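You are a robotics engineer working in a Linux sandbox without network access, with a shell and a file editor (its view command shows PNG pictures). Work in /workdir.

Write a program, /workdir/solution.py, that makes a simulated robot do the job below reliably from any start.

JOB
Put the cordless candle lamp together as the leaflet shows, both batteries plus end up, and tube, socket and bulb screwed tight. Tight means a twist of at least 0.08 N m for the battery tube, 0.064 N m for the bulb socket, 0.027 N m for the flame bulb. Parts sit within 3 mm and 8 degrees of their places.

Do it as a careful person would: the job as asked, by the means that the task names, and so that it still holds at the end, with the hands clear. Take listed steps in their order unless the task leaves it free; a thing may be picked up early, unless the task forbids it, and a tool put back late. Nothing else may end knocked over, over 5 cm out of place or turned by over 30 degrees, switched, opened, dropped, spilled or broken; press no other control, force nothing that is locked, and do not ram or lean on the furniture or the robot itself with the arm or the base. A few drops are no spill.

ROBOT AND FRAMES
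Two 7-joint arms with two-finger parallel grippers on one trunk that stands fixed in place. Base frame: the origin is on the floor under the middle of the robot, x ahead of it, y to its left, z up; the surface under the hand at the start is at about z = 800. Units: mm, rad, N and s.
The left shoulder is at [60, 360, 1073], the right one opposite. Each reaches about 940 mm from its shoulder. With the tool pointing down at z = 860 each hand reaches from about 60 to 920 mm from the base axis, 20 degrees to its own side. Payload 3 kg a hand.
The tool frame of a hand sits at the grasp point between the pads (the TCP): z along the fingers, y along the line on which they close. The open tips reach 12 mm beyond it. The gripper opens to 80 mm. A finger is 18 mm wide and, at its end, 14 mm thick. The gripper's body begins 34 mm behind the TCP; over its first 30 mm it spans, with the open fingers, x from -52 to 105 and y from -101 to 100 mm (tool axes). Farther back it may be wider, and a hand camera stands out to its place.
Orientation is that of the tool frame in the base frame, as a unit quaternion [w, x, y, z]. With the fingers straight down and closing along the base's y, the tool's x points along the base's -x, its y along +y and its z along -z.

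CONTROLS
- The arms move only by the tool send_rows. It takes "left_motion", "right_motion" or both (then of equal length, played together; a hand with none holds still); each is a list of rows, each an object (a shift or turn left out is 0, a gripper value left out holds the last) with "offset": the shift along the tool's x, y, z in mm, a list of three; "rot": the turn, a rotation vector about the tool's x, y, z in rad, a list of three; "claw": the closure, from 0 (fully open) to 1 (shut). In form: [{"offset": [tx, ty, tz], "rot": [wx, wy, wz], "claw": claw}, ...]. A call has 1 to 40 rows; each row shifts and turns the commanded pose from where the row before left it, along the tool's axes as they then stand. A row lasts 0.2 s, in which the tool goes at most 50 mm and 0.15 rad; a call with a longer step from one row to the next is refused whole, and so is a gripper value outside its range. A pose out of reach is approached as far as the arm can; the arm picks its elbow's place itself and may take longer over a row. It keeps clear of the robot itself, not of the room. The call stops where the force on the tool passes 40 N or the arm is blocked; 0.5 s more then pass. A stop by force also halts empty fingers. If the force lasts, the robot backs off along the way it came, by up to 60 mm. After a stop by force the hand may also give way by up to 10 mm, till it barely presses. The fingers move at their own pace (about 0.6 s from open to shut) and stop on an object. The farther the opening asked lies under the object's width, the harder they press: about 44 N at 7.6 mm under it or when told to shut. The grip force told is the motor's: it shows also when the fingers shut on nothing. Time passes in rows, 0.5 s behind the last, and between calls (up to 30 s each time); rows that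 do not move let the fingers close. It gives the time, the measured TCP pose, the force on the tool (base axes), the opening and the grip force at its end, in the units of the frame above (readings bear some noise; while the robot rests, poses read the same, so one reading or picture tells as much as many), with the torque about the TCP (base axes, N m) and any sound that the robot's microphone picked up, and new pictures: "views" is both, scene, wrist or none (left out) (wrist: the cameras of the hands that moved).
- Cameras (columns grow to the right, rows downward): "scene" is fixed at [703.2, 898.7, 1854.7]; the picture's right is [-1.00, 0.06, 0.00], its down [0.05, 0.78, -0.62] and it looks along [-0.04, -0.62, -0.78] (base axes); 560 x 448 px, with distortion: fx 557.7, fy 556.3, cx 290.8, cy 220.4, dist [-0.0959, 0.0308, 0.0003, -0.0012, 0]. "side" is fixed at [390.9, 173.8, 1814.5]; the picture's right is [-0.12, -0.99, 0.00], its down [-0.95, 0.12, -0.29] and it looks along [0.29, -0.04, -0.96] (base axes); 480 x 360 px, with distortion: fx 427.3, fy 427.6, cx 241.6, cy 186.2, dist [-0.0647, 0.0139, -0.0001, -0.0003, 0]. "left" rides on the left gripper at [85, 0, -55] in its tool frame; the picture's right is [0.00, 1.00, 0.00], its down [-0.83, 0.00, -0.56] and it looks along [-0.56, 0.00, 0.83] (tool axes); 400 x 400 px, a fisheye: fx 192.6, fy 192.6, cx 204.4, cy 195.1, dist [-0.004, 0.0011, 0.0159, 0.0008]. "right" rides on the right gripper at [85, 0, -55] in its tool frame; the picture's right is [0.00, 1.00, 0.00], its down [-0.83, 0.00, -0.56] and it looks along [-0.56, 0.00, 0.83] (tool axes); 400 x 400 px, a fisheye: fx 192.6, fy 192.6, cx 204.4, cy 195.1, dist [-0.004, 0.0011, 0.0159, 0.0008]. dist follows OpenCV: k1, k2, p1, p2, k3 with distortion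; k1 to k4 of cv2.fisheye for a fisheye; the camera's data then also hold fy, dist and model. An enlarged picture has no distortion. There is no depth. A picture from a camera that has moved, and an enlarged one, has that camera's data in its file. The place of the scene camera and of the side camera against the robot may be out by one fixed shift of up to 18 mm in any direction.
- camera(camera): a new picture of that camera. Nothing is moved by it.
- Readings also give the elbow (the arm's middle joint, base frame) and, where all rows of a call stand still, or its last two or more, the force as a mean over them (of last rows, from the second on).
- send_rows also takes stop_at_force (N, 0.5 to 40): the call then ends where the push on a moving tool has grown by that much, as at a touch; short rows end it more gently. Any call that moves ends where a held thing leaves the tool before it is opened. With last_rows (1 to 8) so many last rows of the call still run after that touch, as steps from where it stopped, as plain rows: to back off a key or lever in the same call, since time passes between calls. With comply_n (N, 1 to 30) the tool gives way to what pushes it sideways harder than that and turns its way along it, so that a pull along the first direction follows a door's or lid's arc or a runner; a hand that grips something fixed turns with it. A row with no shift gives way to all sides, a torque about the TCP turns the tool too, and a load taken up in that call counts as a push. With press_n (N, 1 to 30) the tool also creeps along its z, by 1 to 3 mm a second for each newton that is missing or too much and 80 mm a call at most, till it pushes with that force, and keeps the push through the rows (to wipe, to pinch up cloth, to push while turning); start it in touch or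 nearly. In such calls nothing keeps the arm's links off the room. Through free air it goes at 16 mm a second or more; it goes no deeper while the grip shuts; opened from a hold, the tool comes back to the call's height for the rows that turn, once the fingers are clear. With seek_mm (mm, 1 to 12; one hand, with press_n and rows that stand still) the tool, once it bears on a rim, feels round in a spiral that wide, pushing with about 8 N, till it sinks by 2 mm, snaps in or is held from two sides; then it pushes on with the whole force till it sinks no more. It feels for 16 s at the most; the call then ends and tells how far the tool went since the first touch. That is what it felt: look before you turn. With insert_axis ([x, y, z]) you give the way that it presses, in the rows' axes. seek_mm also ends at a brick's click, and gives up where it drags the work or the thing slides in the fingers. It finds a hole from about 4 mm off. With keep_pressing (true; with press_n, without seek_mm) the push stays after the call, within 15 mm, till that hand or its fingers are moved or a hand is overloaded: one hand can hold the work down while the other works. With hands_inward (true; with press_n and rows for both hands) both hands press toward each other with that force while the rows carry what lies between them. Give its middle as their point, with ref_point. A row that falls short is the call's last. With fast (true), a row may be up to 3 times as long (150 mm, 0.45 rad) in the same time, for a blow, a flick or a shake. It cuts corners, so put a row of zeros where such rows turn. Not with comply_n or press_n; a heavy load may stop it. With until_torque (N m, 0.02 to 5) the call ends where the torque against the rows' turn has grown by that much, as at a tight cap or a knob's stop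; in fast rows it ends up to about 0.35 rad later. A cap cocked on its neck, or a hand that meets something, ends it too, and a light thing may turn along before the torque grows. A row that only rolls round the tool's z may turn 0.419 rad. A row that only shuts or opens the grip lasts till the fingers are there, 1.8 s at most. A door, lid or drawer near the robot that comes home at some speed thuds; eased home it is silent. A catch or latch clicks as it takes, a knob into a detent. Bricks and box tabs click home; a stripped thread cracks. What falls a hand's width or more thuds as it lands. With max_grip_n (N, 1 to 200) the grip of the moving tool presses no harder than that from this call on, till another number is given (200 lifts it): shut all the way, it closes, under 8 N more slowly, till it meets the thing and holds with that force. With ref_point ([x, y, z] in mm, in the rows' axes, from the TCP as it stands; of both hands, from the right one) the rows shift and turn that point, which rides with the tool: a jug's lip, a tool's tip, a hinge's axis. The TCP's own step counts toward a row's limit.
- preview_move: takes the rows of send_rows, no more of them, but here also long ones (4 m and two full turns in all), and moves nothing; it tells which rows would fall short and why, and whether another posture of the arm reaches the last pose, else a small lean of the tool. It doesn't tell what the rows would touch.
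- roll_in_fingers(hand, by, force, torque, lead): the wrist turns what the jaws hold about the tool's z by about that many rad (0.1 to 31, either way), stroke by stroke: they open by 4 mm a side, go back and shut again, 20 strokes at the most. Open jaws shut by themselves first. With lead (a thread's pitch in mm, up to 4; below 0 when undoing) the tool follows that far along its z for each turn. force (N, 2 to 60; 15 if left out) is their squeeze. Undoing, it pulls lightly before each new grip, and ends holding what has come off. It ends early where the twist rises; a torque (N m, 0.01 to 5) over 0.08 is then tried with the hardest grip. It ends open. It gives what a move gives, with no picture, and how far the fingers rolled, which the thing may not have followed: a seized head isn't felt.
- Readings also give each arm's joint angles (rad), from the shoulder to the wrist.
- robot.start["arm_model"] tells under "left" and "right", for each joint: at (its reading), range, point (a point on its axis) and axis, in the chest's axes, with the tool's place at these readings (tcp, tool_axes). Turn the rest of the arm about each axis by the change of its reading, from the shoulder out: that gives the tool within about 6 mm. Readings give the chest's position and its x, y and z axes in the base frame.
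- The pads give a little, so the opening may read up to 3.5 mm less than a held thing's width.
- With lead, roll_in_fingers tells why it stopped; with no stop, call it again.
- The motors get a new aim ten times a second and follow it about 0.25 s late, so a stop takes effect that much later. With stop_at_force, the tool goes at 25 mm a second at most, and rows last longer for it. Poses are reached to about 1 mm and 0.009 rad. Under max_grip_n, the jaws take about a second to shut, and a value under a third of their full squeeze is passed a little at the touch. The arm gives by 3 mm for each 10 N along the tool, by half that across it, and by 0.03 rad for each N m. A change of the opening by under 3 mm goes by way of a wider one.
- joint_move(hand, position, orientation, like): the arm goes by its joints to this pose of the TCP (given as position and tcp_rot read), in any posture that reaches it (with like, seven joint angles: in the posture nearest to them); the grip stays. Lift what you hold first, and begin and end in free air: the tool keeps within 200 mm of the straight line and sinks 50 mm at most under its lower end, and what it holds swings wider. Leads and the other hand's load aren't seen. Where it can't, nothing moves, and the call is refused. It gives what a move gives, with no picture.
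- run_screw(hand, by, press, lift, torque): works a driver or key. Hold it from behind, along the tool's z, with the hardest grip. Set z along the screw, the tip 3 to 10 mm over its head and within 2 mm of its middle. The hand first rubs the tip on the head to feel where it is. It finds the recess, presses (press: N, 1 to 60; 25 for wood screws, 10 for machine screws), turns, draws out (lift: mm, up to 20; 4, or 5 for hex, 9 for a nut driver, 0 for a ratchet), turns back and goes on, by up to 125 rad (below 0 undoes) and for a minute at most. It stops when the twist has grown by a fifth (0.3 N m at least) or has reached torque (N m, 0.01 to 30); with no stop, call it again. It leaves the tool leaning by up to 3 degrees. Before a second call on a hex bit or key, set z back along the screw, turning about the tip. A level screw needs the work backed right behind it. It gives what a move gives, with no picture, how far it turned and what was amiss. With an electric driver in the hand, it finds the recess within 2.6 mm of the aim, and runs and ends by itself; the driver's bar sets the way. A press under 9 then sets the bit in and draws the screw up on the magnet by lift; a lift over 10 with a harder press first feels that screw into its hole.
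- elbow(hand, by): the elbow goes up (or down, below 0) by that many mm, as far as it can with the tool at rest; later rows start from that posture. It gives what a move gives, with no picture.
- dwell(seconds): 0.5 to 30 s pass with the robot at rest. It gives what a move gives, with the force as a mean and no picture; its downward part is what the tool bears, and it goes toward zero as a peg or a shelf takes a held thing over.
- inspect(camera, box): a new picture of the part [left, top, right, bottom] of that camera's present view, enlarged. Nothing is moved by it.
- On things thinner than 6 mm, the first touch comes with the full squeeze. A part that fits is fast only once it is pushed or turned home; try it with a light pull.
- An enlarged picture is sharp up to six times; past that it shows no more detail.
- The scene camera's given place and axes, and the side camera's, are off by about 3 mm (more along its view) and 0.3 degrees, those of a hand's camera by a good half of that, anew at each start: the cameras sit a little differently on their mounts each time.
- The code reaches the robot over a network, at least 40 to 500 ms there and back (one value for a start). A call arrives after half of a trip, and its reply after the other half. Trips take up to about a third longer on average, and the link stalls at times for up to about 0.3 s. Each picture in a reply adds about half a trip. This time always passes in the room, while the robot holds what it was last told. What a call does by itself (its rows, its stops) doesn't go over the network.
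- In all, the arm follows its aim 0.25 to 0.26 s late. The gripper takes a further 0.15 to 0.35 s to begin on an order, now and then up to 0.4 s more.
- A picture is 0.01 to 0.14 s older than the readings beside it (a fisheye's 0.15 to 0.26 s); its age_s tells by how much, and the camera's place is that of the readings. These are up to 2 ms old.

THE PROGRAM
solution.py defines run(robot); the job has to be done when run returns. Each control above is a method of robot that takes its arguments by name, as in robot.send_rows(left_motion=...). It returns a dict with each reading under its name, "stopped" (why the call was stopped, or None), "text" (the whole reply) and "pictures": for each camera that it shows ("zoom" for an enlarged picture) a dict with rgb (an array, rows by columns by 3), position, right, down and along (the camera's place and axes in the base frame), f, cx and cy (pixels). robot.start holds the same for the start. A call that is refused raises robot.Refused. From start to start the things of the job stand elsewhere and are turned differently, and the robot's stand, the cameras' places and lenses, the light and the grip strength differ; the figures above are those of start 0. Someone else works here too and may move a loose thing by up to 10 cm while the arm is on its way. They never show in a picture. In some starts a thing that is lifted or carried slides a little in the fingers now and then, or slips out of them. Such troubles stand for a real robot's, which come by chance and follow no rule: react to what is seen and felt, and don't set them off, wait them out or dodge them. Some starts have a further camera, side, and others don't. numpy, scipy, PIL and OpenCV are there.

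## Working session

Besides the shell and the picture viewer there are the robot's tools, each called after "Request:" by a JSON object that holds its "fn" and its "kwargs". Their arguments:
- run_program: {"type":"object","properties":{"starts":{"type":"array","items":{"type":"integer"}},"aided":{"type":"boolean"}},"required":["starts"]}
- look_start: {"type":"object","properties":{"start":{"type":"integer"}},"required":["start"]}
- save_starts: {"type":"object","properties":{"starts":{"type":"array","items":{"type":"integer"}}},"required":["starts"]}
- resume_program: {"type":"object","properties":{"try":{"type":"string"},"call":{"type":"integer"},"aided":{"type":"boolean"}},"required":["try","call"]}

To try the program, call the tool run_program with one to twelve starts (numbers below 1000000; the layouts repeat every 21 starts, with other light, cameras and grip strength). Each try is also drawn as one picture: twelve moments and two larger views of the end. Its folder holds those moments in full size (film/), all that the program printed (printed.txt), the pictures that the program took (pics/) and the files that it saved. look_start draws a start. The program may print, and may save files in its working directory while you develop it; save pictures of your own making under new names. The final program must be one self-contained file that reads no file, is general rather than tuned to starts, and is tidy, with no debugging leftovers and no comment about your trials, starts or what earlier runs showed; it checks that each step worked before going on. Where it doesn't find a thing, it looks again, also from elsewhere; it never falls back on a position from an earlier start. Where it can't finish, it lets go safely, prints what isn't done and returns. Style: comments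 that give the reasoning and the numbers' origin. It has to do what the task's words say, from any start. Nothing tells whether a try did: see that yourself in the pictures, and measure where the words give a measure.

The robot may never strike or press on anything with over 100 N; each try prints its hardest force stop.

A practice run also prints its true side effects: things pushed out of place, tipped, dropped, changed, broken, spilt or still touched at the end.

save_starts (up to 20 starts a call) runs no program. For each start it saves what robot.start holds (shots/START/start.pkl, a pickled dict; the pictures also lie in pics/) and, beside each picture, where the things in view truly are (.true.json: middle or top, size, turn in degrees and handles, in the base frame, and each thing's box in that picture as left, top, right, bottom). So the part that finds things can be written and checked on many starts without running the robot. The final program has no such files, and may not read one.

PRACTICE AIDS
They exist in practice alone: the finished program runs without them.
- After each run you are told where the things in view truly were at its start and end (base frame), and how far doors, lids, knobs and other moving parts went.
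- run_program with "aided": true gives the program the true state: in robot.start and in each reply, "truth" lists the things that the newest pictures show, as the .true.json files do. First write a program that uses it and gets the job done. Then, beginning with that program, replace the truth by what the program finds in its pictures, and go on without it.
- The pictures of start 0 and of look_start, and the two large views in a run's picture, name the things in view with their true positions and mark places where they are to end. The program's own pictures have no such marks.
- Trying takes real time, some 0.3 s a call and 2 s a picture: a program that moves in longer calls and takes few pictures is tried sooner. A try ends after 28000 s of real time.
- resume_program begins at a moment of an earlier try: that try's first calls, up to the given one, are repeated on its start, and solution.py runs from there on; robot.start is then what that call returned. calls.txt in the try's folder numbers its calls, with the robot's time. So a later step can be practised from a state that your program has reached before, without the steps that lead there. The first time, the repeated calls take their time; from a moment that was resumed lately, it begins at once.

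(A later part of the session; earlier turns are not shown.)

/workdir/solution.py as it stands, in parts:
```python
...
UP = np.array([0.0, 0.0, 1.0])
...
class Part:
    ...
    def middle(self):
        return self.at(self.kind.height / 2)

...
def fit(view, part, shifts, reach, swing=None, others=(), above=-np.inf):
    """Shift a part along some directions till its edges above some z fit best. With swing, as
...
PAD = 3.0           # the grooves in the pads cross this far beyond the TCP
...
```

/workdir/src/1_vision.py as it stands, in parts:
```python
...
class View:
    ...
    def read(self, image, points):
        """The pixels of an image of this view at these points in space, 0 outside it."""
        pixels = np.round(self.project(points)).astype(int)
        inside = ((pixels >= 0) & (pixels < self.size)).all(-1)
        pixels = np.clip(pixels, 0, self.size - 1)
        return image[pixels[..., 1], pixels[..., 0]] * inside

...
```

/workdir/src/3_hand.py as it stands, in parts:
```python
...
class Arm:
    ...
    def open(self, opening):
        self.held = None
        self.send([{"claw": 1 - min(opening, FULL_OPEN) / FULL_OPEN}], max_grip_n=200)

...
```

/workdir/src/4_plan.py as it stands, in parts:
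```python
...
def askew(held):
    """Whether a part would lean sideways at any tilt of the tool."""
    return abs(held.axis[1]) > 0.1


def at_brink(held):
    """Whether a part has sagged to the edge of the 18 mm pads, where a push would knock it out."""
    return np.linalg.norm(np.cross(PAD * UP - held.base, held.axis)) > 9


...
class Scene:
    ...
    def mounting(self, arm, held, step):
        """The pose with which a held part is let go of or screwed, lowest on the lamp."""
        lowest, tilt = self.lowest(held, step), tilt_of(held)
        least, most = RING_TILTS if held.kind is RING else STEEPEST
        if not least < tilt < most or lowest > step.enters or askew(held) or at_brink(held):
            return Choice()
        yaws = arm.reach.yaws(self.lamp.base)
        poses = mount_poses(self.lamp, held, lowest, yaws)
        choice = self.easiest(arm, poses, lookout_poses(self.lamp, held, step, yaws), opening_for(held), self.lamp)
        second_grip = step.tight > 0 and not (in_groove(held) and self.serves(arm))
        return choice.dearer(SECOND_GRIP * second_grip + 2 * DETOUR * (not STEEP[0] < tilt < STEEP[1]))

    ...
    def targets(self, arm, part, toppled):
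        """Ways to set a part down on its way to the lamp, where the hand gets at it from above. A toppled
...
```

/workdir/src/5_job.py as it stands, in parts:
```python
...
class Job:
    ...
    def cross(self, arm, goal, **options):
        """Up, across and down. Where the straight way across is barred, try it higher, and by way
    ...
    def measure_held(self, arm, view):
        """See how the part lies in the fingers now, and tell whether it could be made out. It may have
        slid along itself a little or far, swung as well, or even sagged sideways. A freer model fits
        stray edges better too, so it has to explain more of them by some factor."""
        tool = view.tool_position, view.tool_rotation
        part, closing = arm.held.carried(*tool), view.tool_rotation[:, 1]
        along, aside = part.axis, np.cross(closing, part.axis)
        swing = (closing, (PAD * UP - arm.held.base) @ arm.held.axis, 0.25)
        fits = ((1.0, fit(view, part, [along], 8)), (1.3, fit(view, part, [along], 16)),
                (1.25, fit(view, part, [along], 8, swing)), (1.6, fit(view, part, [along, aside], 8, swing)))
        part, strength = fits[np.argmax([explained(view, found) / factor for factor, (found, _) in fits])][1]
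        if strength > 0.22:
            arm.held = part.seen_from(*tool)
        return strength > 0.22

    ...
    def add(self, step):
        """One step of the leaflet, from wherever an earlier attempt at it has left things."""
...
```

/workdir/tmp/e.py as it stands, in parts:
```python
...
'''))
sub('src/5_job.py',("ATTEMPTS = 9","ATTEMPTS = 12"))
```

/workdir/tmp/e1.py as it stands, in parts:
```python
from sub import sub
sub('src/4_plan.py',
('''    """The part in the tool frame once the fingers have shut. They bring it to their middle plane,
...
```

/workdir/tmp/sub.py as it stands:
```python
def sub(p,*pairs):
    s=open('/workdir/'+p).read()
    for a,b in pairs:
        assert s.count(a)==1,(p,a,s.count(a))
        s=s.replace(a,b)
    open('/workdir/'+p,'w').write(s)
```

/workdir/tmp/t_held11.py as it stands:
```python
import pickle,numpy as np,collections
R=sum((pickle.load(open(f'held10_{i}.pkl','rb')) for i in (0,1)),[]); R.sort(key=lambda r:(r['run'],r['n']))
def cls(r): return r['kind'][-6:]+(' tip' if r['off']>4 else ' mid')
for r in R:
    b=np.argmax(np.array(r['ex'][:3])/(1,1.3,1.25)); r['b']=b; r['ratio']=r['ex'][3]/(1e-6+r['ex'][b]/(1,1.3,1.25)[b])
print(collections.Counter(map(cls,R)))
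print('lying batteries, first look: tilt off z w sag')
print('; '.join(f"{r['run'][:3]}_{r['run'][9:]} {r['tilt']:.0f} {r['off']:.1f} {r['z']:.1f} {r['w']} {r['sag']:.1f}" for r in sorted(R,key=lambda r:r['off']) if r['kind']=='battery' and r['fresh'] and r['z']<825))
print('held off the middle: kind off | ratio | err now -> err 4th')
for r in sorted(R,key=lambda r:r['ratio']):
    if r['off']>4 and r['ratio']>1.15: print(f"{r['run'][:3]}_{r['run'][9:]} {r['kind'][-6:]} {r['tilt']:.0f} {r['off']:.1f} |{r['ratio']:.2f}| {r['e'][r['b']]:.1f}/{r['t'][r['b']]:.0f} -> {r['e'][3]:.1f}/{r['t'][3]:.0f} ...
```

```bash
cd /workdir/tmp; cat > t_held12.py <<'E'
exec(open('t_held11.py').read().split("print(coll")[0])
for r in sorted(R,key=lambda r:r['ratio']):
    if r['ratio']>1.22 and 'ring' not in r['kind']: print(f"{r['run'][:3]}_{r['run'][9:]:3} #{r['n']} {r['kind'][-6:]} {r['tilt']:4.0f} off {r['off']:.1f} |{r['ratio']:.2f}| e {r['e'][r['b']]:.1f}/{r['t'][r['b']]:.0f} -> {r['e'][3]:.1f}/{r['t'][3]:.0f}  like {r['like'][r['b']]:.2f}->{r['like'][3]:.2f} s {r['s'][r['b']]:.2f}->{r['s'][3]:.2f}")
print('ring',' '.join(f"{r['ratio']:.2f}:{r['e'][r['b']]:.0f}>{r['e'][3]:.0f}" for r in sorted(R,key=lambda r:r['ratio']) if r['ratio']>1.3 and 'ring' in r['kind']))
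E
python t_held12.py
```

```text
026_54  #64 e bulb  -70 off 1.2 |1.22| e 0.5/1 -> 2.5/1  like 0.64->0.61 s 0.53->0.63
026_54  #58 e bulb  -70 off 1.1 |1.24| e 1.4/0 -> 2.3/0  like 0.65->0.61 s 0.52->0.63
028_52  #23 attery  -55 off 6.0 |1.25| e 4.0/11 -> 9.2/10  like 0.99->0.99 s 0.43->0.65
028_59  #52 e bulb  -70 off 1.7 |1.26| e 1.8/1 -> 2.8/0  like 0.68->0.68 s 0.51->0.63
035_141 #112 socket  -70 off 0.5 |1.26| e 0.9/1 -> 1.0/1  like 0.59->0.60 s 0.53->0.53
047_220 #28 sleeve  -70 off 0.6 |1.26| e 1.2/0 -> 1.0/0  like 0.97->0.97 s 0.61->0.62
026_54  #68 e bulb  -70 off 1.4 |1.26| e 1.0/0 -> 2.4/0  like 0.63->0.59 s 0.52->0.62
028_52  #21 attery  -70 off 4.6 |1.28| e 2.7/4 -> 9.5/12  like 0.25->1.00 s 0.31->0.64
035_141 #174 socket  -70 off 0.8 |1.30| e 1.8/1 -> 1.4/0  like 0.59->0.60 s 0.48->0.50
047_219 #28 attery   -0 off 0.0 |1.30| e 1.3/1 -> 0.6/1  like 0.90->0.90 s 0.51->0.52
031_113 #41 e bulb  -30 off 0.0 |1.31| e 1.3/0 -> 3.8/1  like 0.70->0.86 s 0.45->0.64
027_58  #9 y tube  -69 off 0.2 |1.32| e 0.2/1 -> 0.3/0  like 0.78->0.81 s 0.33->0.43
026_54  #56 e bulb  -70 off 1.1 |1.32| e 0.9/0 -> 2.5/0  like 0.66->0.63 s 0.52->0.64
051_265 #28 attery  -77 off 6.2 |1.33| e 5.2/7 -> 1.3/0  like 0.14->0.21 s 0.45->0.62
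051_260 #56 e bulb  -30 off 1.0 |1.34| e 1.9/0 -> 4.2/1  like 0.82->0.85 s 0.52->0.71
049_243 #59 e bulb  -70 off 2.3 |1.35| e 1.6/4 -> 1.4/2  like 0.68->0.64 s 0.45->0.59
035_137 #311 socket  -70 off 0.1 |1.37| e 1.4/1 -> 1.0/0  like 0.61->0.64 s 0.47->0.51
026_54  #50 e bulb  -70 off 1.4 |1.38| e 0.9/1 -> 2.4/1  like 0.68->0.60 s 0.50->0.63
023_71  #41 e bulb  -30 off 0.3 |1.41| e 1.1/0 -> 2.1/0  like 0.64->0.85 s 0.48->0.68
028_52  #29 attery  -55 off 6.0 |1.43| e 4.1/12 -> 10.1/12  like 0.99->0.99 s 0.46->0.63
037_155 #38 socket    0 off 0.0 |1.43| e 2.5/1 -> 0.8/0  like 0.93->0.97 s 0.59->0.63
051_265 #45 attery  -75 off 5.3 |1.45| e 6.6/9 -> 0.8/0  like 0.15->0.27 s 0.41->0.62
051_265 #33 attery  -77 off 6.2 |1.48| e 6.4/5 -> 1.3/0  like 0.16->0.34 s 0.40->0.64
028_52  #26 attery  -55 off 6.0 |1.48| e 4.0/11 -> 8.8/10  like 1.00->0.99 s 0.44->0.66
051_265 #41 attery  -70 off 5.6 |1.52| e 7.0/1 -> 1.7/4  like 0.15->0.37 s 0.42->0.54
026_54  #52 e bulb  -70 off 1.4 |1.52| e 1.4/1 -> 3.1/0  like 0.68->0.67 s 0.49->0.61
029_85  #3 foot   10 off 0.5 |1.56| e 2.5/1 -> 0.4/0  like 0.84->0.92 s 0.48->0.59
045_205 #24 attery  -75 off 5.6 |1.62| e 8.2/13 -> 1.2/0  like 0.15->0.34 s 0.44->0.73
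051_265 #50 attery  -75 off 5.3 |1.77| e 5.2/5 -> 0.2/0  like 0.23->0.45 s 0.48->0.67
046_215 #22 attery  -70 off 6.5 |1.90| e 8.6/0 -> 1.2/1  like 0.19->0.44 s 0.45->0.68
027_57  #25 sleeve  -70 off 0.3 |2.00| e 14.2/13 -> 1.4/0  like 0.44->0.88 s 0.24->0.62
045_205 #22 attery  -70 off 5.9 |2.06| e 8.7/1 -> 0.7/0  like 0.15->0.33 s 0.43->0.71
047_219 #12 y tube  -54 off 5.7 |2.46| e 13.0/13 -> 0.4/0  like 0.17->0.52 s 0.41->0.54
ring 1.30:1>1 1.31:1>4 1.33:1>0
```

```bash
cd /workdir/tmp; cat > t_held13.py <<'E'
exec(open('t_held11.py').read().split("print(coll")[0])
def ev(name,pick):
    E=[(r['e'][pick(r)],r['t'][pick(r)],r) for r in R]; bad=[x for x in E if x[0]>3.2 or x[1]>5]
    print(name,round(np.mean([x[0] for x in E]),3),len(bad),' '.join(f"{r['run'][:3]}_{r['run'][9:]}{r['kind'][-4:]}{r['tilt']:.0f}:{e:.0f}/{t:.0f}" for e,t,r in bad))
F=np.array((1,1.3,1.25,1.6))
ev('now',lambda r:np.argmax(r['ex']/F))
ev('prior',lambda r:np.argmax(r['ex']/np.array((1,1.3,1.25,1.3 if r['off']>4 else 1.6))))
ev('sqrt',lambda r:np.argmax(r['ex']*np.sqrt(np.maximum(r['like'],0.01))/F))
ev('lin',lambda r:np.argmax(r['ex']*np.maximum(r['like'],0.01)/np.array((1,1.3,1.25,1.9))))
E
python t_held13.py
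```

```text
now 1.082 19 025_48bulb46:1/14 025_48bulb33:2/26 027_52tube49:3/3 028_52tery-55:4/11 028_52tery-55:4/11 028_52tery-55:4/12 028_54bulb45:1/14 035_140tery-45:6/0 042_155cket-72:3/0 046_214tube-68:4/0 048_224tery-50:7/0 048_234tery-50:5/1 049_240tube-68:4/0 049_240bulb-70:3/15 051_265tery-70:5/7 051_265tery-77:5/7 051_265tery-77:6/5 051_265tery-70:7/1 051_265tery-75:7/9
prior 1.066 15 025_48bulb46:1/14 025_48bulb33:2/26 027_52tube49:3/3 028_52tery-55:4/11 028_52tery-55:9/10 028_52tery-55:10/12 028_54bulb45:1/14 035_140tery-45:6/0 042_155cket-72:3/0 046_214tube-68:4/0 048_224tery-50:7/0 048_234tery-50:5/1 049_240tube-68:4/0 049_240bulb-70:3/15 051_265tery-70:5/7
sqrt 1.074 17 025_48bulb46:1/14 025_48bulb33:2/26 027_52tube49:3/3 028_52tery-70:10/12 028_52tery-55:4/11 028_52tery-55:4/11 028_52tery-55:4/12 028_54bulb45:1/14 035_140tery-45:3/6 041_155tery-70:9/13 042_155cket-72:3/0 046_214tube-68:4/0 048_224tery-50:7/0 048_234tery-50:5/1 049_240tube-68:4/0 049_240bulb-70:3/15 051_265tery-70:8/17
lin 1.167 23 024_46tery-70:7/16 025_48bulb46:1/14 025_48bulb33:2/26 027_52tube49:3/3 028_52tery-70:10/12 028_52tery-55:4/11 028_52tery-55:4/11 028_52tery-55:4/12 028_54bulb45:1/14 035_140tery-45:3/6 035_141tery-70:11/14 041_155tery-70:9/13 042_155cket-72:3/0 046_214tube-68:4/0 047_219tube-68:14/14 047_219tube-54:14/14 048_224tery-50:6/11 048_227tery-45:5/8 048_234tery-50:5/1 049_240tube-68:4/0 049_240bulb-70:3/15 051_265tery-70:8/17 051_265tery-70:7/14
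```

```bash
cd /workdir/tmp; cat > e2.py <<'E'
from sub import sub
sub('src/4_plan.py',
('''def at_brink(held):
    """Whether a part has sagged to the edge of the 18 mm pads, where a push would knock it out."""
    return np.linalg.norm(np.cross(PAD * UP - held.base, held.axis)) > 9
''','''def off_middle(held):
    """How far the part's axis passes from the pads' middle."""
    return np.linalg.norm(np.cross(PAD * UP - held.base, held.axis))
'''),
('''        """The pose with which a held part is let go of or screwed, lowest on the lamp."""
''','''        """The pose with which a held part is let go of or screwed, lowest on the lamp. There is none for
        a part that has sagged to the edge of the 18 mm pads, where a push would knock it out."""
'''),
('or askew(held) or at_brink(held):','or askew(held) or off_middle(held) > 9:'))
sub('src/5_job.py',
('''        fits = ((1.0, fit(view, part, [along], 8)), (1.3, fit(view, part, [along], 16)),
                (1.25, fit(view, part, [along], 8, swing)), (1.6, fit(view, part, [along, aside], 8, swing)))
''','''        sagged = 1.3 if off_middle(arm.held) > 4 else 1.6       # likelier in the very tips of the fingers
        fits = ((1.0, fit(view, part, [along], 8)), (1.3, fit(view, part, [along], 16)),
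                (1.25, fit(view, part, [along], 8, swing)), (sagged, fit(view, part, [along, aside], 8, swing)))
'''))
E
python e2.py; cd ..; cat mk.sh; ./mk.sh final; awk 'length>120' solution.py | wc -l; python -m pyflakes solution.py 2>&1 | head; python - <<'E'
import ast,re,collections
s=open('/workdir/solution.py').read(); t=ast.parse(s)
names=set()
for n in ast.walk(t):
    if isinstance(n,(ast.FunctionDef,ast.ClassDef)): names.add(n.name)
for n in t.body:
    if isinstance(n,ast.Assign):
        for x in ast.walk(n.targets[0]):
            if isinstance(x,ast.Name): names.add(x.id)
print([n for n in names if len(re.findall(r'\b'+n+r'\b',s))<2])
for f in ast.walk(t):
    if isinstance(f,ast.FunctionDef):
        st={x.id for x in ast.walk(f) if isinstance(x,ast.Name) and isinstance(x.ctx,ast.Store)}|{a.arg for a in f.args.args}
        ld={x.id for x in ast.walk(f) if isinstance(x,ast.Name) and isinstance(x.ctx,ast.Load)}
        if st-ld-{'_','self'}: print(f.name,st-ld-{'_','self'})
print(len(s.splitlines()), re.findall(r'.*\b(?:[Tt]rial runs|[Ss]tart \d|earlier run|practice|truth|debug|TODO|open\(["\']).*',s))
print(re.findall(r'\n{4,}.*',s))
E
```

```text
#!/bin/sh
cd /workdir
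if [ "$1" = final ]; then cat src/[0-9]*.py > solution.py; else cat src/[0-9]*.py dev/show.py dev/debug.py > solution.py; fi
python -m py_compile solution.py && python -m pyflakes solution.py 2>/dev/null | head; rm -rf __pycache__
0
python3.13: No module named pyflakes
[]
1898 []
['\n\n\n\n# ---------------------------------------------------------------------------------------------']
```

```bash
cd /workdir; python - <<'E'
p='/workdir/src/0_head.py'; s=open(p).read().rstrip('\n')+'\n'; open(p,'w').write(s)
E
./mk.sh final; grep -c '' solution.py; python - <<'E'
import re; print(re.findall(r'\n{4,}.*',open('/workdir/solution.py').read()))
E
cp solution.py tmp/final_v6.py; rm -rf tmp/src_v6d; cp -r src tmp/src_v6d; ls runs | sed 's/.*start//' | sort -n | uniq | tail -3 | tr '\n' ' '
```

```text
1897
[]
265 266 267 
```

Request:
{"fn": "run_program", "kwargs": {"starts": [300,301,302,303,304,305,306,307,308,309,310]}}

```text
start 300: the program ran to its end; ended at 448 s after 240 calls; force stops 0; side effects: none; picture: runs/052_start300/film.png
truly, at the start (base frame, mm): weighted lamp foot middle [735.0, -35.0, 820.0], turned -103.0 degrees; battery middle [704.0, -122.0, 825.0], turned 40.0 degrees; battery middle [589.0, -131.0, 825.0], turned 53.0 degrees; candle sleeve middle [898.0, -271.0, 848.0], turned 92.0 degrees; holly ring middle [614.0, 38.0, 808.0], turned -36.0 degrees; battery tube middle [772.0, -159.0, 860.0], turned 86.0 degrees; bulb socket middle [598.0, 272.0, 811.0], turned 169.0 degrees; flame bulb middle [619.0, -319.0, 829.0], turned 161.0 degrees; leaflet middle [823.0, 269.0, 933.0], turned -93.0 degrees; drilled parts block middle [680.0, -250.0, 810.0], turned -90.0 degrees
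truly, at the end (base frame, mm): weighted lamp foot middle [691.0, -41.0, 820.0], turned -132.0 degrees; battery middle [691.0, -42.0, 923.0], turned 8.0 degrees; battery middle [690.0, -42.0, 873.0], turned 28.0 degrees; candle sleeve middle [690.0, -42.0, 892.0], turned 116.0 degrees; holly ring middle [691.0, -41.0, 852.0], turned -64.0 degrees; battery tube middle [691.0, -41.0, 890.0], turned 77.0 degrees; bulb socket middle [691.0, -41.0, 954.0], turned 120.0 degrees; flame bulb middle [691.0, -41.0, 984.0], turned -145.0 degrees
truly, parts that move: top wrapping sideboard drawer slides from 0 (shut) to 308 (open) mm: 0 at the start, 0 to 0 on the way, 0 at the end; right wrapping sideboard door turns from 0 (shut) to 108 (open) degrees: 0 at the start, 0 to 0 on the way, 0 at the end; middle wrapping sideboard drawer slides from 0 (shut) to 308 (open) mm: 0 at the start, 0 to 0 on the way, 0 at the end
The lamp is together.

start 301: the program ran to its end; ended at 538 s after 244 calls; force stops 0; side effects: none; picture: runs/052_start301/film.png
truly, at the start (base frame, mm): weighted lamp foot middle [810.0, -84.0, 820.0], turned 115.0 degrees; battery middle [709.0, -245.0, 825.0], turned -114.0 degrees; battery middle [667.0, -31.0, 825.0], turned -77.0 degrees; candle sleeve middle [908.0, -116.0, 848.0], turned 17.0 degrees; holly ring middle [707.0, 43.0, 808.0], turned 12.0 degrees; battery tube middle [869.0, -212.0, 860.0], turned -43.0 degrees; bulb socket middle [755.0, 113.0, 811.0], turned 96.0 degrees; flame bulb middle [680.0, -285.0, 829.0], turned -154.0 degrees; leaflet middle [920.0, 235.0, 933.0], turned -90.0 degrees; drilled parts block middle [780.0, -300.0, 810.0], turned -90.0 degrees
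truly, at the end (base frame, mm): weighted lamp foot middle [765.0, -121.0, 820.0], turned -25.0 degrees; battery middle [765.0, -120.0, 923.0], turned -97.0 degrees; battery middle [765.0, -120.0, 873.0], turned -97.0 degrees; candle sleeve middle [765.0, -121.0, 892.0], turned -73.0 degrees; holly ring middle [766.0, -121.0, 852.0], turned -13.0 degrees; battery tube middle [765.0, -121.0, 890.0], turned -153.0 degrees; bulb socket middle [765.0, -121.0, 954.0], turned -12.0 degrees; flame bulb middle [765.0, -121.0, 984.0], turned -156.0 degrees
truly, parts that move: top wrapping sideboard drawer slides from 0 (shut) to 308 (open) mm: 0 at the start, 0 to 0 on the way, 0 at the end; right wrapping sideboard door turns from 0 (shut) to 108 (open) degrees: 0 at the start, 0 to 0 on the way, 0 at the end; middle wrapping sideboard drawer slides from 0 (shut) to 308 (open) mm: 0 at the start, 0 to 0 on the way, 0 at the end
The lamp is together.

start 302: the program ran to its end; ended at 527 s after 275 calls; force stops 0; side effects: none; picture: runs/052_start302/film.png
truly, at the start (base frame, mm): weighted lamp foot middle [666.0, 190.0, 820.0], turned 109.0 degrees; battery middle [640.0, -273.0, 825.0], turned 1.0 degrees; battery middle [832.0, -403.0, 825.0], turned -54.0 degrees; candle sleeve middle [734.0, -130.0, 848.0], turned -22.0 degrees; holly ring middle [633.0, 2.0, 808.0], turned 136.0 degrees; battery tube middle [801.0, -154.0, 860.0], turned 170.0 degrees; bulb socket middle [731.0, -58.0, 811.0], turned 173.0 degrees; flame bulb middle [896.0, -165.0, 829.0], turned -177.0 degrees; drilled parts block middle [730.0, -350.0, 810.0], turned -90.0 degrees; leaflet middle [889.0, 170.0, 933.0], turned -90.0 degrees
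truly, at the end (base frame, mm): weighted lamp foot middle [657.0, -109.0, 820.0], turned 107.0 degrees; battery middle [657.0, -109.0, 873.0], turned 13.0 degrees; battery middle [657.0, -109.0, 923.0], turned -38.0 degrees; candle sleeve middle [656.0, -109.0, 892.0], turned 22.0 degrees; holly ring middle [656.0, -109.0, 852.0], turned 137.0 degrees; battery tube middle [657.0, -109.0, 890.0], turned -178.0 degrees; bulb socket middle [657.0, -109.0, 954.0], turned 110.0 degrees; flame bulb middle [657.0, -109.0, 984.0], turned 175.0 degrees; drilled parts block middle [730.0, -350.0, 810.0], turned -90.0 degrees
truly, parts that move: top wrapping sideboard drawer slides from 0 (shut) to 308 (open) mm: 0 at the start, 0 to 0 on the way, 0 at the end; middle wrapping sideboard drawer slides from 0 (shut) to 308 (open) mm: 0 at the start, 0 to 0 on the way, 0 at the end; right wrapping sideboard door turns from 0 (shut) to 108 (open) degrees: 0 at the start, 0 to 0 on the way, 0 at the end
Step 4, attempt 1: the battery left the fingers.
The lamp is together.

start 303: the program ran to its end; ended at 463 s after 238 calls; force stops 0; side effects: none; picture: runs/052_start303/film.png
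truly, at the start (base frame, mm): weighted lamp foot middle [833.0, -352.0, 820.0], turned -174.0 degrees; battery middle [562.0, -230.0, 825.0], turned 27.0 degrees; battery middle [568.0, -157.0, 825.0], turned -176.0 degrees; candle sleeve middle [585.0, -352.0, 848.0], turned -76.0 degrees; holly ring middle [677.0, -27.0, 808.0], turned -70.0 degrees; battery tube middle [745.0, -129.0, 860.0], turned -25.0 degrees; bulb socket middle [575.0, 117.0, 811.0], turned 106.0 degrees; flame bulb middle [829.0, -233.0, 829.0], turned -112.0 degrees; drilled parts block middle [680.0, -350.0, 810.0], turned -90.0 degrees
truly, at the end (base frame, mm): weighted lamp foot middle [793.0, -356.0, 820.0], turned -151.0 degrees; battery middle [793.0, -356.0, 923.0], turned 160.0 degrees; candle sleeve middle [793.0, -356.0, 892.0], turned -83.0 degrees; holly ring middle [792.0, -355.0, 852.0], turned -56.0 degrees; battery tube middle [793.0, -356.0, 890.0], turned -50.0 degrees; bulb socket middle [793.0, -356.0, 954.0], turned 42.0 degrees; flame bulb middle [793.0, -356.0, 984.0], turned -96.0 degrees; drilled parts block middle [680.0, -350.0, 810.0], turned -90.0 degrees; tissue box middle [729.0, 551.0, 836.0], turned -72.0 degrees
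truly, parts that move: top wrapping sideboard drawer slides from 0 (shut) to 308 (open) mm: 0 at the start, 0 to 0 on the way, 0 at the end; right wrapping sideboard door turns from 0 (shut) to 108 (open) degrees: 0 at the start, 0 to 0 on the way, 0 at the end; middle wrapping sideboard drawer slides from 0 (shut) to 308 (open) mm: 0 at the start, 0 to 0 on the way, 0 at the end
The lamp is together.

start 304: the program ran to its end; ended at 476 s after 255 calls; force stops 0; side effects: none; picture: runs/052_start304/film.png
truly, at the start (base frame, mm): weighted lamp foot middle [713.0, 31.0, 820.0], turned -15.0 degrees; battery middle [631.0, 101.0, 825.0], turned -78.0 degrees; battery middle [857.0, -289.0, 825.0], turned 78.0 degrees; candle sleeve middle [767.0, -93.0, 848.0], turned -59.0 degrees; holly ring middle [650.0, 294.0, 808.0], turned -20.0 degrees; battery tube middle [611.0, -65.0, 860.0], turned 76.0 degrees; bulb socket middle [601.0, 211.0, 811.0], turned 114.0 degrees; flame bulb middle [758.0, -199.0, 829.0], turned -30.0 degrees; drilled parts block middle [680.0, -200.0, 810.0], turned -90.0 degrees; leaflet middle [830.0, 329.0, 933.0], turned -92.0 degrees
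truly, at the end (base frame, mm): weighted lamp foot middle [718.0, 32.0, 820.0], turned -25.0 degrees; battery middle [718.0, 32.0, 873.0], turned -89.0 degrees; battery middle [718.0, 32.0, 923.0], turned 164.0 degrees; candle sleeve middle [718.0, 31.0, 892.0], turned -13.0 degrees; holly ring middle [718.0, 31.0, 852.0], turned -69.0 degrees; battery tube middle [718.0, 32.0, 890.0], turned 78.0 degrees; bulb socket middle [718.0, 32.0, 954.0], turned 93.0 degrees; flame bulb middle [718.0, 32.0, 984.0], turned 63.0 degrees
truly, parts that move: top wrapping sideboard drawer slides from 0 (shut) to 308 (open) mm: 0 at the start, 0 to 0 on the way, 0 at the end; middle wrapping sideboard drawer slides from 0 (shut) to 308 (open) mm: 0 at the start, 0 to 0 on the way, 0 at the end
Step 5, attempt 1: the candle sleeve left the fingers.
The lamp is together.

start 305: the program ran to its end; ended at 494 s after 237 calls; force stops 0; side effects: none; picture: runs/052_start305/film.png
truly, at the start (base frame, mm): weighted lamp foot middle [696.0, -88.0, 820.0], turned -36.0 degrees; battery middle [824.0, -157.0, 825.0], turned 7.0 degrees; battery middle [583.0, -305.0, 825.0], turned 156.0 degrees; candle sleeve middle [775.0, -271.0, 848.0], turned -120.0 degrees; holly ring middle [599.0, 59.0, 808.0], turned -165.0 degrees; battery tube middle [867.0, -41.0, 860.0], turned 4.0 degrees; bulb socket middle [566.0, -17.0, 811.0], turned 25.0 degrees; flame bulb middle [583.0, -385.0, 829.0], turned -10.0 degrees; leaflet middle [833.0, 229.0, 933.0], turned -91.0 degrees; drilled parts block middle [680.0, -300.0, 810.0], turned -90.0 degrees; top wrapping sideboard drawer middle [674.0, 250.0, 630.0], slid to 0.0 (shut 0.0, open 308.0)
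truly, at the end (base frame, mm): weighted lamp foot middle [697.0, -80.0, 820.0], turned -23.0 degrees; battery middle [698.0, -80.0, 923.0], turned 51.0 degrees; battery middle [698.0, -80.0, 873.0], turned 179.0 degrees; candle sleeve middle [698.0, -81.0, 892.0], turned -97.0 degrees; holly ring middle [698.0, -80.0, 852.0], turned 175.0 degrees; battery tube middle [697.0, -80.0, 890.0], turned 59.0 degrees; bulb socket middle [697.0, -80.0, 954.0], turned 18.0 degrees; flame bulb middle [697.0, -80.0, 984.0], turned 18.0 degrees; drilled parts block middle [680.0, -300.0, 810.0], turned -90.0 degrees; tissue box middle [729.0, 601.0, 836.0], turned -72.0 degrees
truly, parts that move: top wrapping sideboard drawer slides from 0 (shut) to 308 (open) mm: 0 at the start, 0 to 0 on the way, 0 at the end; right wrapping sideboard door turns from 0 (shut) to 108 (open) degrees: 0 at the start, 0 to 0 on the way, 0 at the end
The lamp is together.

start 306: the program ran to its end; ended at 516 s after 240 calls; force stops 0; side effects: none; picture: runs/052_start306/film.png
truly, at the start (base frame, mm): weighted lamp foot middle [835.0, -158.0, 820.0], turned 31.0 degrees; battery middle [871.0, -306.0, 825.0], turned 73.0 degrees; battery middle [668.0, -87.0, 825.0], turned -111.0 degrees; candle sleeve middle [659.0, -173.0, 848.0], turned 111.0 degrees; holly ring middle [624.0, 235.0, 808.0], turned -113.0 degrees; battery tube middle [791.0, -319.0, 860.0], turned 143.0 degrees; bulb socket middle [625.0, -80.0, 811.0], turned -124.0 degrees; flame bulb middle [828.0, -386.0, 829.0], turned -48.0 degrees; drilled parts block middle [680.0, -350.0, 810.0], turned -90.0 degrees; leaflet middle [827.0, 142.0, 933.0], turned -90.0 degrees
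truly, at the end (base frame, mm): weighted lamp foot middle [625.0, 116.0, 820.0], turned 56.0 degrees; battery middle [624.0, 116.0, 923.0], turned 140.0 degrees; battery middle [625.0, 116.0, 873.0], turned -56.0 degrees; candle sleeve middle [624.0, 116.0, 892.0], turned 126.0 degrees; holly ring middle [624.0, 116.0, 852.0], turned -122.0 degrees; battery tube middle [625.0, 116.0, 890.0], turned 176.0 degrees; bulb socket middle [625.0, 116.0, 954.0], turned -120.0 degrees; flame bulb middle [625.0, 116.0, 984.0], turned 10.0 degrees; drilled parts block middle [680.0, -350.0, 810.0], turned -90.0 degrees; tissue box middle [729.0, 551.0, 836.0], turned -72.0 degrees
truly, parts that move: top wrapping sideboard drawer slides from 0 (shut) to 308 (open) mm: 0 at the start, 0 to 0 on the way, 0 at the end; middle wrapping sideboard drawer slides from 0 (shut) to 308 (open) mm: 0 at the start, 0 to 0 on the way, 0 at the end; right wrapping sideboard door turns from 0 (shut) to 108 (open) degrees: 0 at the start, 0 to 0 on the way, 0 at the end
The lamp is together.

start 307: the program ran to its end; ended at 622 s after 255 calls; force stops 0; side effects: none; picture: runs/052_start307/film.png
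truly, at the start (base frame, mm): weighted lamp foot middle [645.0, 251.0, 820.0], turned 180.0 degrees; battery middle [584.0, -101.0, 825.0], turned 178.0 degrees; battery middle [611.0, -183.0, 825.0], turned 96.0 degrees; candle sleeve middle [828.0, -231.0, 848.0], turned 73.0 degrees; holly ring middle [596.0, -12.0, 808.0], turned 45.0 degrees; battery tube middle [847.0, -111.0, 860.0], turned -126.0 degrees; bulb socket middle [726.0, 55.0, 811.0], turned -13.0 degrees; flame bulb middle [765.0, 2.0, 829.0], turned 157.0 degrees; drilled parts block middle [680.0, -200.0, 810.0], turned -90.0 degrees; leaflet middle [821.0, 299.0, 933.0], turned -90.0 degrees
truly, at the end (base frame, mm): weighted lamp foot middle [646.0, 132.0, 820.0], turned 155.0 degrees; battery middle [646.0, 132.0, 873.0], turned -167.0 degrees; battery middle [646.0, 132.0, 923.0], turned 164.0 degrees; candle sleeve middle [646.0, 132.0, 892.0], turned 179.0 degrees; holly ring middle [645.0, 131.0, 852.0], turned 55.0 degrees; battery tube middle [646.0, 132.0, 890.0], turned -75.0 degrees; bulb socket middle [646.0, 132.0, 954.0], turned -6.0 degrees; flame bulb middle [646.0, 132.0, 984.0], turned -164.0 degrees
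truly, parts that move: top wrapping sideboard drawer slides from 0 (shut) to 308 (open) mm: 0 at the start, 0 to 0 on the way, 0 at the end; middle wrapping sideboard drawer slides from 0 (shut) to 308 (open) mm: 0 at the start, 0 to 0 on the way, 0 at the end; right wrapping sideboard door turns from 0 (shut) to 108 (open) degrees: 0 at the start, 0 to 0 on the way, 0 at the end
The lamp is together.

start 308: the program ran to its end; ended at 592 s after 269 calls; force stops 0; side effects: none; picture: runs/052_start308/film.png
truly, at the start (base frame, mm): weighted lamp foot middle [632.0, -52.0, 820.0], turned 160.0 degrees; battery middle [728.0, -1.0, 825.0], turned 158.0 degrees; battery middle [564.0, -235.0, 825.0], turned -168.0 degrees; candle sleeve middle [862.0, -145.0, 848.0], turned -100.0 degrees; holly ring middle [610.0, 115.0, 808.0], turned -120.0 degrees; battery tube middle [593.0, -293.0, 860.0], turned -145.0 degrees; bulb socket middle [644.0, 277.0, 811.0], turned 166.0 degrees; flame bulb middle [735.0, -115.0, 829.0], turned 40.0 degrees; leaflet middle [785.0, 237.0, 933.0], turned -91.0 degrees; drilled parts block middle [680.0, -300.0, 810.0], turned -90.0 degrees
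truly, at the end (base frame, mm): weighted lamp foot middle [622.0, -12.0, 820.0], turned 145.0 degrees; battery middle [622.0, -12.0, 923.0], turned -46.0 degrees; battery middle [623.0, -13.0, 873.0], turned 174.0 degrees; candle sleeve middle [623.0, -12.0, 892.0], turned -60.0 degrees; holly ring middle [623.0, -12.0, 852.0], turned -96.0 degrees; battery tube middle [622.0, -12.0, 890.0], turned -129.0 degrees; bulb socket middle [622.0, -12.0, 954.0], turned 117.0 degrees; flame bulb middle [622.0, -12.0, 984.0], turned 41.0 degrees; drilled parts block middle [680.0, -300.0, 810.0], turned -90.0 degrees; tissue box middle [729.0, 601.0, 836.0], turned -72.0 degrees
truly, parts that move: top wrapping sideboard drawer slides from 0 (shut) to 308 (open) mm: 0 at the start, 0 to 0 on the way, 0 at the end; right wrapping sideboard door turns from 0 (shut) to 108 (open) degrees: 0 at the start, 0 to 0 on the way, 0 at the end; middle wrapping sideboard drawer slides from 0 (shut) to 308 (open) mm: 0 at the start, 0 to 0 on the way, 0 at the end
Step 7, attempt 1: the bulb socket is not where it was.
The lamp is together.

start 309: the program ran to its end; ended at 547 s after 249 calls; force stops 0; side effects: none; picture: runs/052_start309/film.png
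truly, at the start (base frame, mm): weighted lamp foot middle [625.0, -90.0, 820.0], turned -174.0 degrees; battery middle [801.0, -314.0, 825.0], turned 17.0 degrees; battery middle [716.0, -61.0, 825.0], turned -36.0 degrees; candle sleeve middle [752.0, -337.0, 848.0], turned -174.0 degrees; holly ring middle [594.0, 164.0, 808.0], turned -160.0 degrees; battery tube middle [743.0, -198.0, 860.0], turned 55.0 degrees; bulb socket middle [668.0, 27.0, 811.0], turned -65.0 degrees; flame bulb middle [816.0, -457.0, 829.0], turned -58.0 degrees; drilled parts block middle [680.0, -350.0, 810.0], turned -90.0 degrees; leaflet middle [829.0, 180.0, 933.0], turned -90.0 degrees
truly, at the end (base frame, mm): weighted lamp foot middle [630.0, -87.0, 820.0], turned 179.0 degrees; battery middle [630.0, -87.0, 923.0], turned 30.0 degrees; battery middle [630.0, -87.0, 873.0], turned -23.0 degrees; candle sleeve middle [631.0, -87.0, 892.0], turned -159.0 degrees; holly ring middle [632.0, -87.0, 852.0], turned -176.0 degrees; battery tube middle [630.0, -87.0, 890.0], turned 60.0 degrees; bulb socket middle [630.0, -87.0, 954.0], turned -157.0 degrees; flame bulb middle [630.0, -87.0, 984.0], turned -32.0 degrees; drilled parts block middle [680.0, -350.0, 810.0], turned -90.0 degrees; tissue box middle [729.0, 551.0, 836.0], turned -72.0 degrees
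truly, parts that move: top wrapping sideboard drawer slides from 0 (shut) to 308 (open) mm: 0 at the start, 0 to 0 on the way, 0 at the end; middle wrapping sideboard drawer slides from 0 (shut) to 308 (open) mm: 0 at the start, 0 to 0 on the way, 0 at the end
Step 7, attempt 1: the bulb socket is not where it was.
The lamp is together.

start 310: the program ran to its end; ended at 508 s after 239 calls; force stops 0; side effects: none; picture: runs/052_start310/film.png
truly, at the start (base frame, mm): weighted lamp foot middle [608.0, 233.0, 820.0], turned 85.0 degrees; battery middle [632.0, -37.0, 825.0], turned -114.0 degrees; battery middle [830.0, -215.0, 825.0], turned 172.0 degrees; candle sleeve middle [809.0, -154.0, 848.0], turned -84.0 degrees; holly ring middle [614.0, 374.0, 808.0], turned 92.0 degrees; battery tube middle [602.0, -186.0, 860.0], turned -50.0 degrees; bulb socket middle [625.0, 28.0, 811.0], turned -50.0 degrees; flame bulb middle [567.0, -98.0, 829.0], turned 85.0 degrees; drilled parts block middle [680.0, -200.0, 810.0], turned -90.0 degrees; leaflet middle [785.0, 257.0, 933.0], turned -91.0 degrees
truly, at the end (base frame, mm): weighted lamp foot middle [622.0, 134.0, 820.0], turned 88.0 degrees; battery middle [622.0, 134.0, 873.0], turned -115.0 degrees; battery middle [622.0, 134.0, 923.0], turned -83.0 degrees; candle sleeve middle [622.0, 134.0, 892.0], turned -62.0 degrees; holly ring middle [621.0, 133.0, 852.0], turned 47.0 degrees; battery tube middle [622.0, 134.0, 890.0], turned -36.0 degrees; bulb socket middle [622.0, 134.0, 954.0], turned -26.0 degrees; flame bulb middle [622.0, 134.0, 984.0], turned 82.0 degrees
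truly, parts that move: top wrapping sideboard drawer slides from 0 (shut) to 308 (open) mm: 0 at the start, 0 to 0 on the way, 0 at the end; right wrapping sideboard door turns from 0 (shut) to 108 (open) degrees: 0 at the start, 0 to 0 on the way, 0 at the end; middle wrapping sideboard drawer slides from 0 (shut) to 308 (open) mm: 0 at the start, 0 to 0 on the way, 0 at the end
The lamp is together.
```

```bash
cd /workdir; cmp solution.py tmp/final_v6.py && echo same; ls runs/052_start302; ls runs/052_start302/pics | wc -l; ls runs/052_start302/pics | grep png | tr '\n' ' ' | cut -c1-900; echo; grep -n -i "torque" runs/052_start302/calls.txt | tail -4 | cut -c1-420; grep -n inspect runs/052_start302/calls.txt | sed -n '14,20p' | cut -c1-160; python -c "
from PIL import Image; print(Image.open('runs/052_start302/film.png').size)"
```

```text
same
calls.txt
film
film.png
pics
printed.txt
solution.py
130
000_left.png 000_right.png 000_scene.png 000_side.png 004_right.png 006_zoom.png 007_zoom.png 009_right.png 010_zoom.png 011_zoom.png 016_left.png 017_zoom.png 018_zoom.png 020_left.png 022_zoom.png 023_zoom.png 026_left.png 029_zoom.png 036_zoom.png 042_zoom.png 047_right.png 050_zoom.png 058_zoom.png 095_zoom.png 097_right.png 100_zoom.png 107_zoom.png 117_zoom.png 118_zoom.png 120_right.png 123_zoom.png 130_right.png 132_zoom.png 133_zoom.png 135_right.png 136_zoom.png 137_zoom.png 141_left.png 143_zoom.png 144_zoom.png 146_left.png 147_zoom.png 148_zoom.png 152_right.png 155_zoom.png 162_zoom.png 173_zoom.png 174_zoom.png 176_right.png 179_zoom.png 185_zoom.png 195_zoom.png 197_right.png 200_zoom.png 206_zoom.png 216_zoom.png 220_left.png 223_zoom.png 229_zoom.png 262_zoom.png 266_right.png 269_zoom.png 275_zoom.png 283_zoom.png 310_zoom.png 

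77:77 159.4 s inspect
81:81 166.2 s inspect
87:87 175.9 s inspect
96:96 189.4 s inspect
97:97 189.6 s inspect
101:101 196.7 s inspect
109:109 207.4 s inspect
(1280, 1000)
```

```bash
cd /workdir/tmp; sed -n '196,204p' ../runs/052_start302/calls.txt | cut -c1-200; cat > chk.py <<'E'
import glob,re,cv2,numpy as np,sys
rows=[]
for d in sorted(glob.glob('/workdir/runs/'+sys.argv[1])):
    import json
    Z=sorted(glob.glob(d+'/pics/*_zoom.png')); caps=[]
    for z in Z:
        j=json.load(open(z[:-4]+'.json'))
        if j['along'][2]<-0.995 and 1010<j['position'][2]<1050 and j['f']>1000: caps.append(z)
    n=lambda z:int(z.split('/')[-1][:3]); caps=[z for z in caps if not any(n(y)==n(z)+1 for y in caps)]
    ims=[cv2.resize(cv2.imread(z),(130,130),interpolation=cv2.INTER_AREA) for z in (caps[0],caps[-1],Z[-1])]
    im=np.hstack(ims); cv2.putText(im,d[-3:]+f' ({len(caps)})',(2,12),0,0.45,(255,255,255),1); rows.append(im)
while len(rows)%3: rows.append(0*rows[0])
cv2.imwrite('/workdir/tmp/a.png',np.vstack([np.hstack(rows[i:i+3]) for i in range(0,len(rows),3)]))
E
python chk.py '052_*'
```

```text
196 368.7 s send_rows
197 368.8 s inspect
198 370.7 s send_rows
199 371.9 s send_rows
200 373.7 s send_rows
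201 374.7 s send_rows
202 377.2 s send_rows
203 378.8 s send_rows
204 382.4 s send_rowsTraceback (most recent call last):
  File "/workdir/tmp/chk.py", line 10, in <module>
    ims=[cv2.resize(cv2.imread(z),(130,130),interpolation=cv2.INTER_AREA) for z in (caps[0],caps[-1],Z[-1])]
                                                                                    ~~~~^^^
IndexError: list index out of range
```

View /workdir/tmp/a.png

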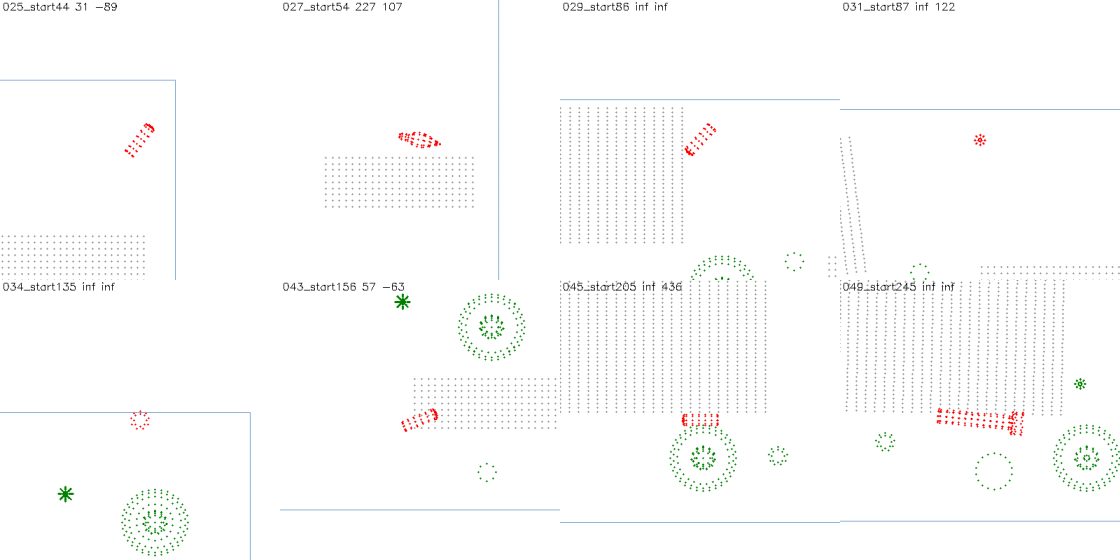

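```bash
cd /workdir/tmp; cut -c1-400 ../runs/052_start302/pics/118_zoom.json | tr -d '\n ' | cut -c1-400; echo; cat > chk.py <<'E'
import glob,cv2,numpy as np,sys,json
rows=[]
for d in sorted(glob.glob('/workdir/runs/'+sys.argv[1])):
    Z=sorted(glob.glob(d+'/pics/*_zoom.png')); n=lambda z:int(z.split('/')[-1][:3]); N={n(z) for z in Z}
    def z_of(z):
        p=json.load(open(z[:-4]+'.json'))['position'][2]; return p*1000 if p<10 else p
    caps=[z for z in Z if n(z)-1 in N and z_of(z)<1100]
    ims=[cv2.resize(cv2.imread(z),(130,130),interpolation=cv2.INTER_AREA) for z in (caps[0],caps[-1],Z[-1])]
    im=np.hstack(ims); cv2.putText(im,d[-3:]+f' ({len(caps)})',(2,12),0,0.45,(255,255,255),1); rows.append(im)
while len(rows)%3: rows.append(0*rows[0])
cv2.imwrite('/workdir/tmp/b.png',np.vstack([np.hstack(rows[i:i+3]) for i in range(0,len(rows),3)]))
E
python chk.py '052_*' && echo ok
```

```text
{"position":[657.2,-108.9,1033.2],"right":[-0.9528,0.3037,0.0014],"down":[0.2521,0.7881,0.5616],"along":[0.1695,0.5355,-0.8274],"f":743.3,"cx":214.6,"cy":751.6,"age_s":0.211}

ok
```

View /workdir/tmp/b.png

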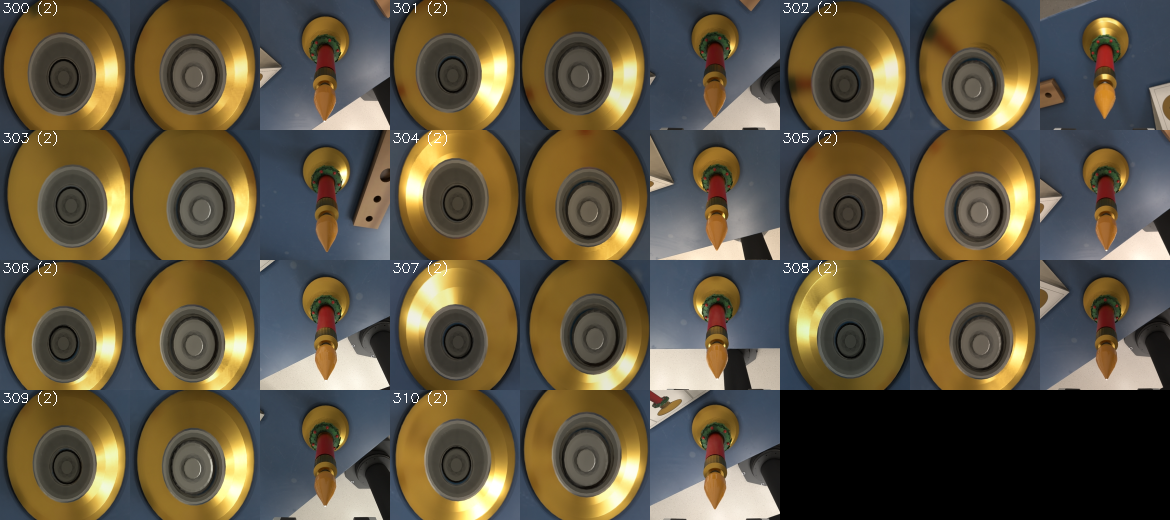

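```bash
cd /workdir; grep -h until_torque runs/050_start246/log.txt | sed -E "s/ j (-?[0-9.]+ +){7}sw/ sw/; s/  +/ /g" | sed -n '4,7p' | cut -c1-260; python - <<'E'
import glob,re,collections,numpy as np
T=collections.defaultdict(list)
for f in sorted(glob.glob('/workdir/runs/05[01]_*/log.txt')):
    last={}
    for l in open(f):
        m=re.search(r"until_torque': ([0-9.]+).*Tz +(-?[0-9.]+)",l)
        if m: last[round(float(m[1]),3)]=abs(float(m[2]))
    for k,v in last.items(): T[k].append(v)
for k,v in T.items(): print(k,len(v),min(v),np.median(v),max(v))
E
```

```text
 52 130 . r n=14 {'press_n': 12.6, 'until_torque': 0.15000000000000002} [624.3 -89. 939.8] F [-1.7 -1.9 11. ] Tz -0.04 w 18.6 sw 0.09 
 57 140 . r n=14 {'press_n': 12.6, 'until_torque': 0.15000000000000002} [624.1 -88.9 939.5] F [ 0.1 -1.2 -0.3] Tz 0.06 w 18.2 sw -0.14 ['stopped in row 5 (right hand): the torque grew by the amount asked; the commanded pose is now the measured one']
 58 141 . r n=11 {'press_n': 12.6, 'until_torque': 0.15000000000000002} [624.9 -89.6 939.2] F [-1.6 -1. 0.2] Tz 0.02 w 18.5 sw -0.13 ['stopped in row 3 (right hand): the torque grew by the amount asked; the commanded pose is now the measured one']
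155 328 . r n=8 {'press_n': 10.68, 'until_torque': 0.134} [625.2 -89.9 959.6] F [-3.8 -4.8 11.6] Tz 0.00 w 24.8 sw 0.04 
0.15 22 0.0 0.02 0.05
0.134 22 0.0 0.03 0.07
0.097 22 0.0 0.01 0.04
```

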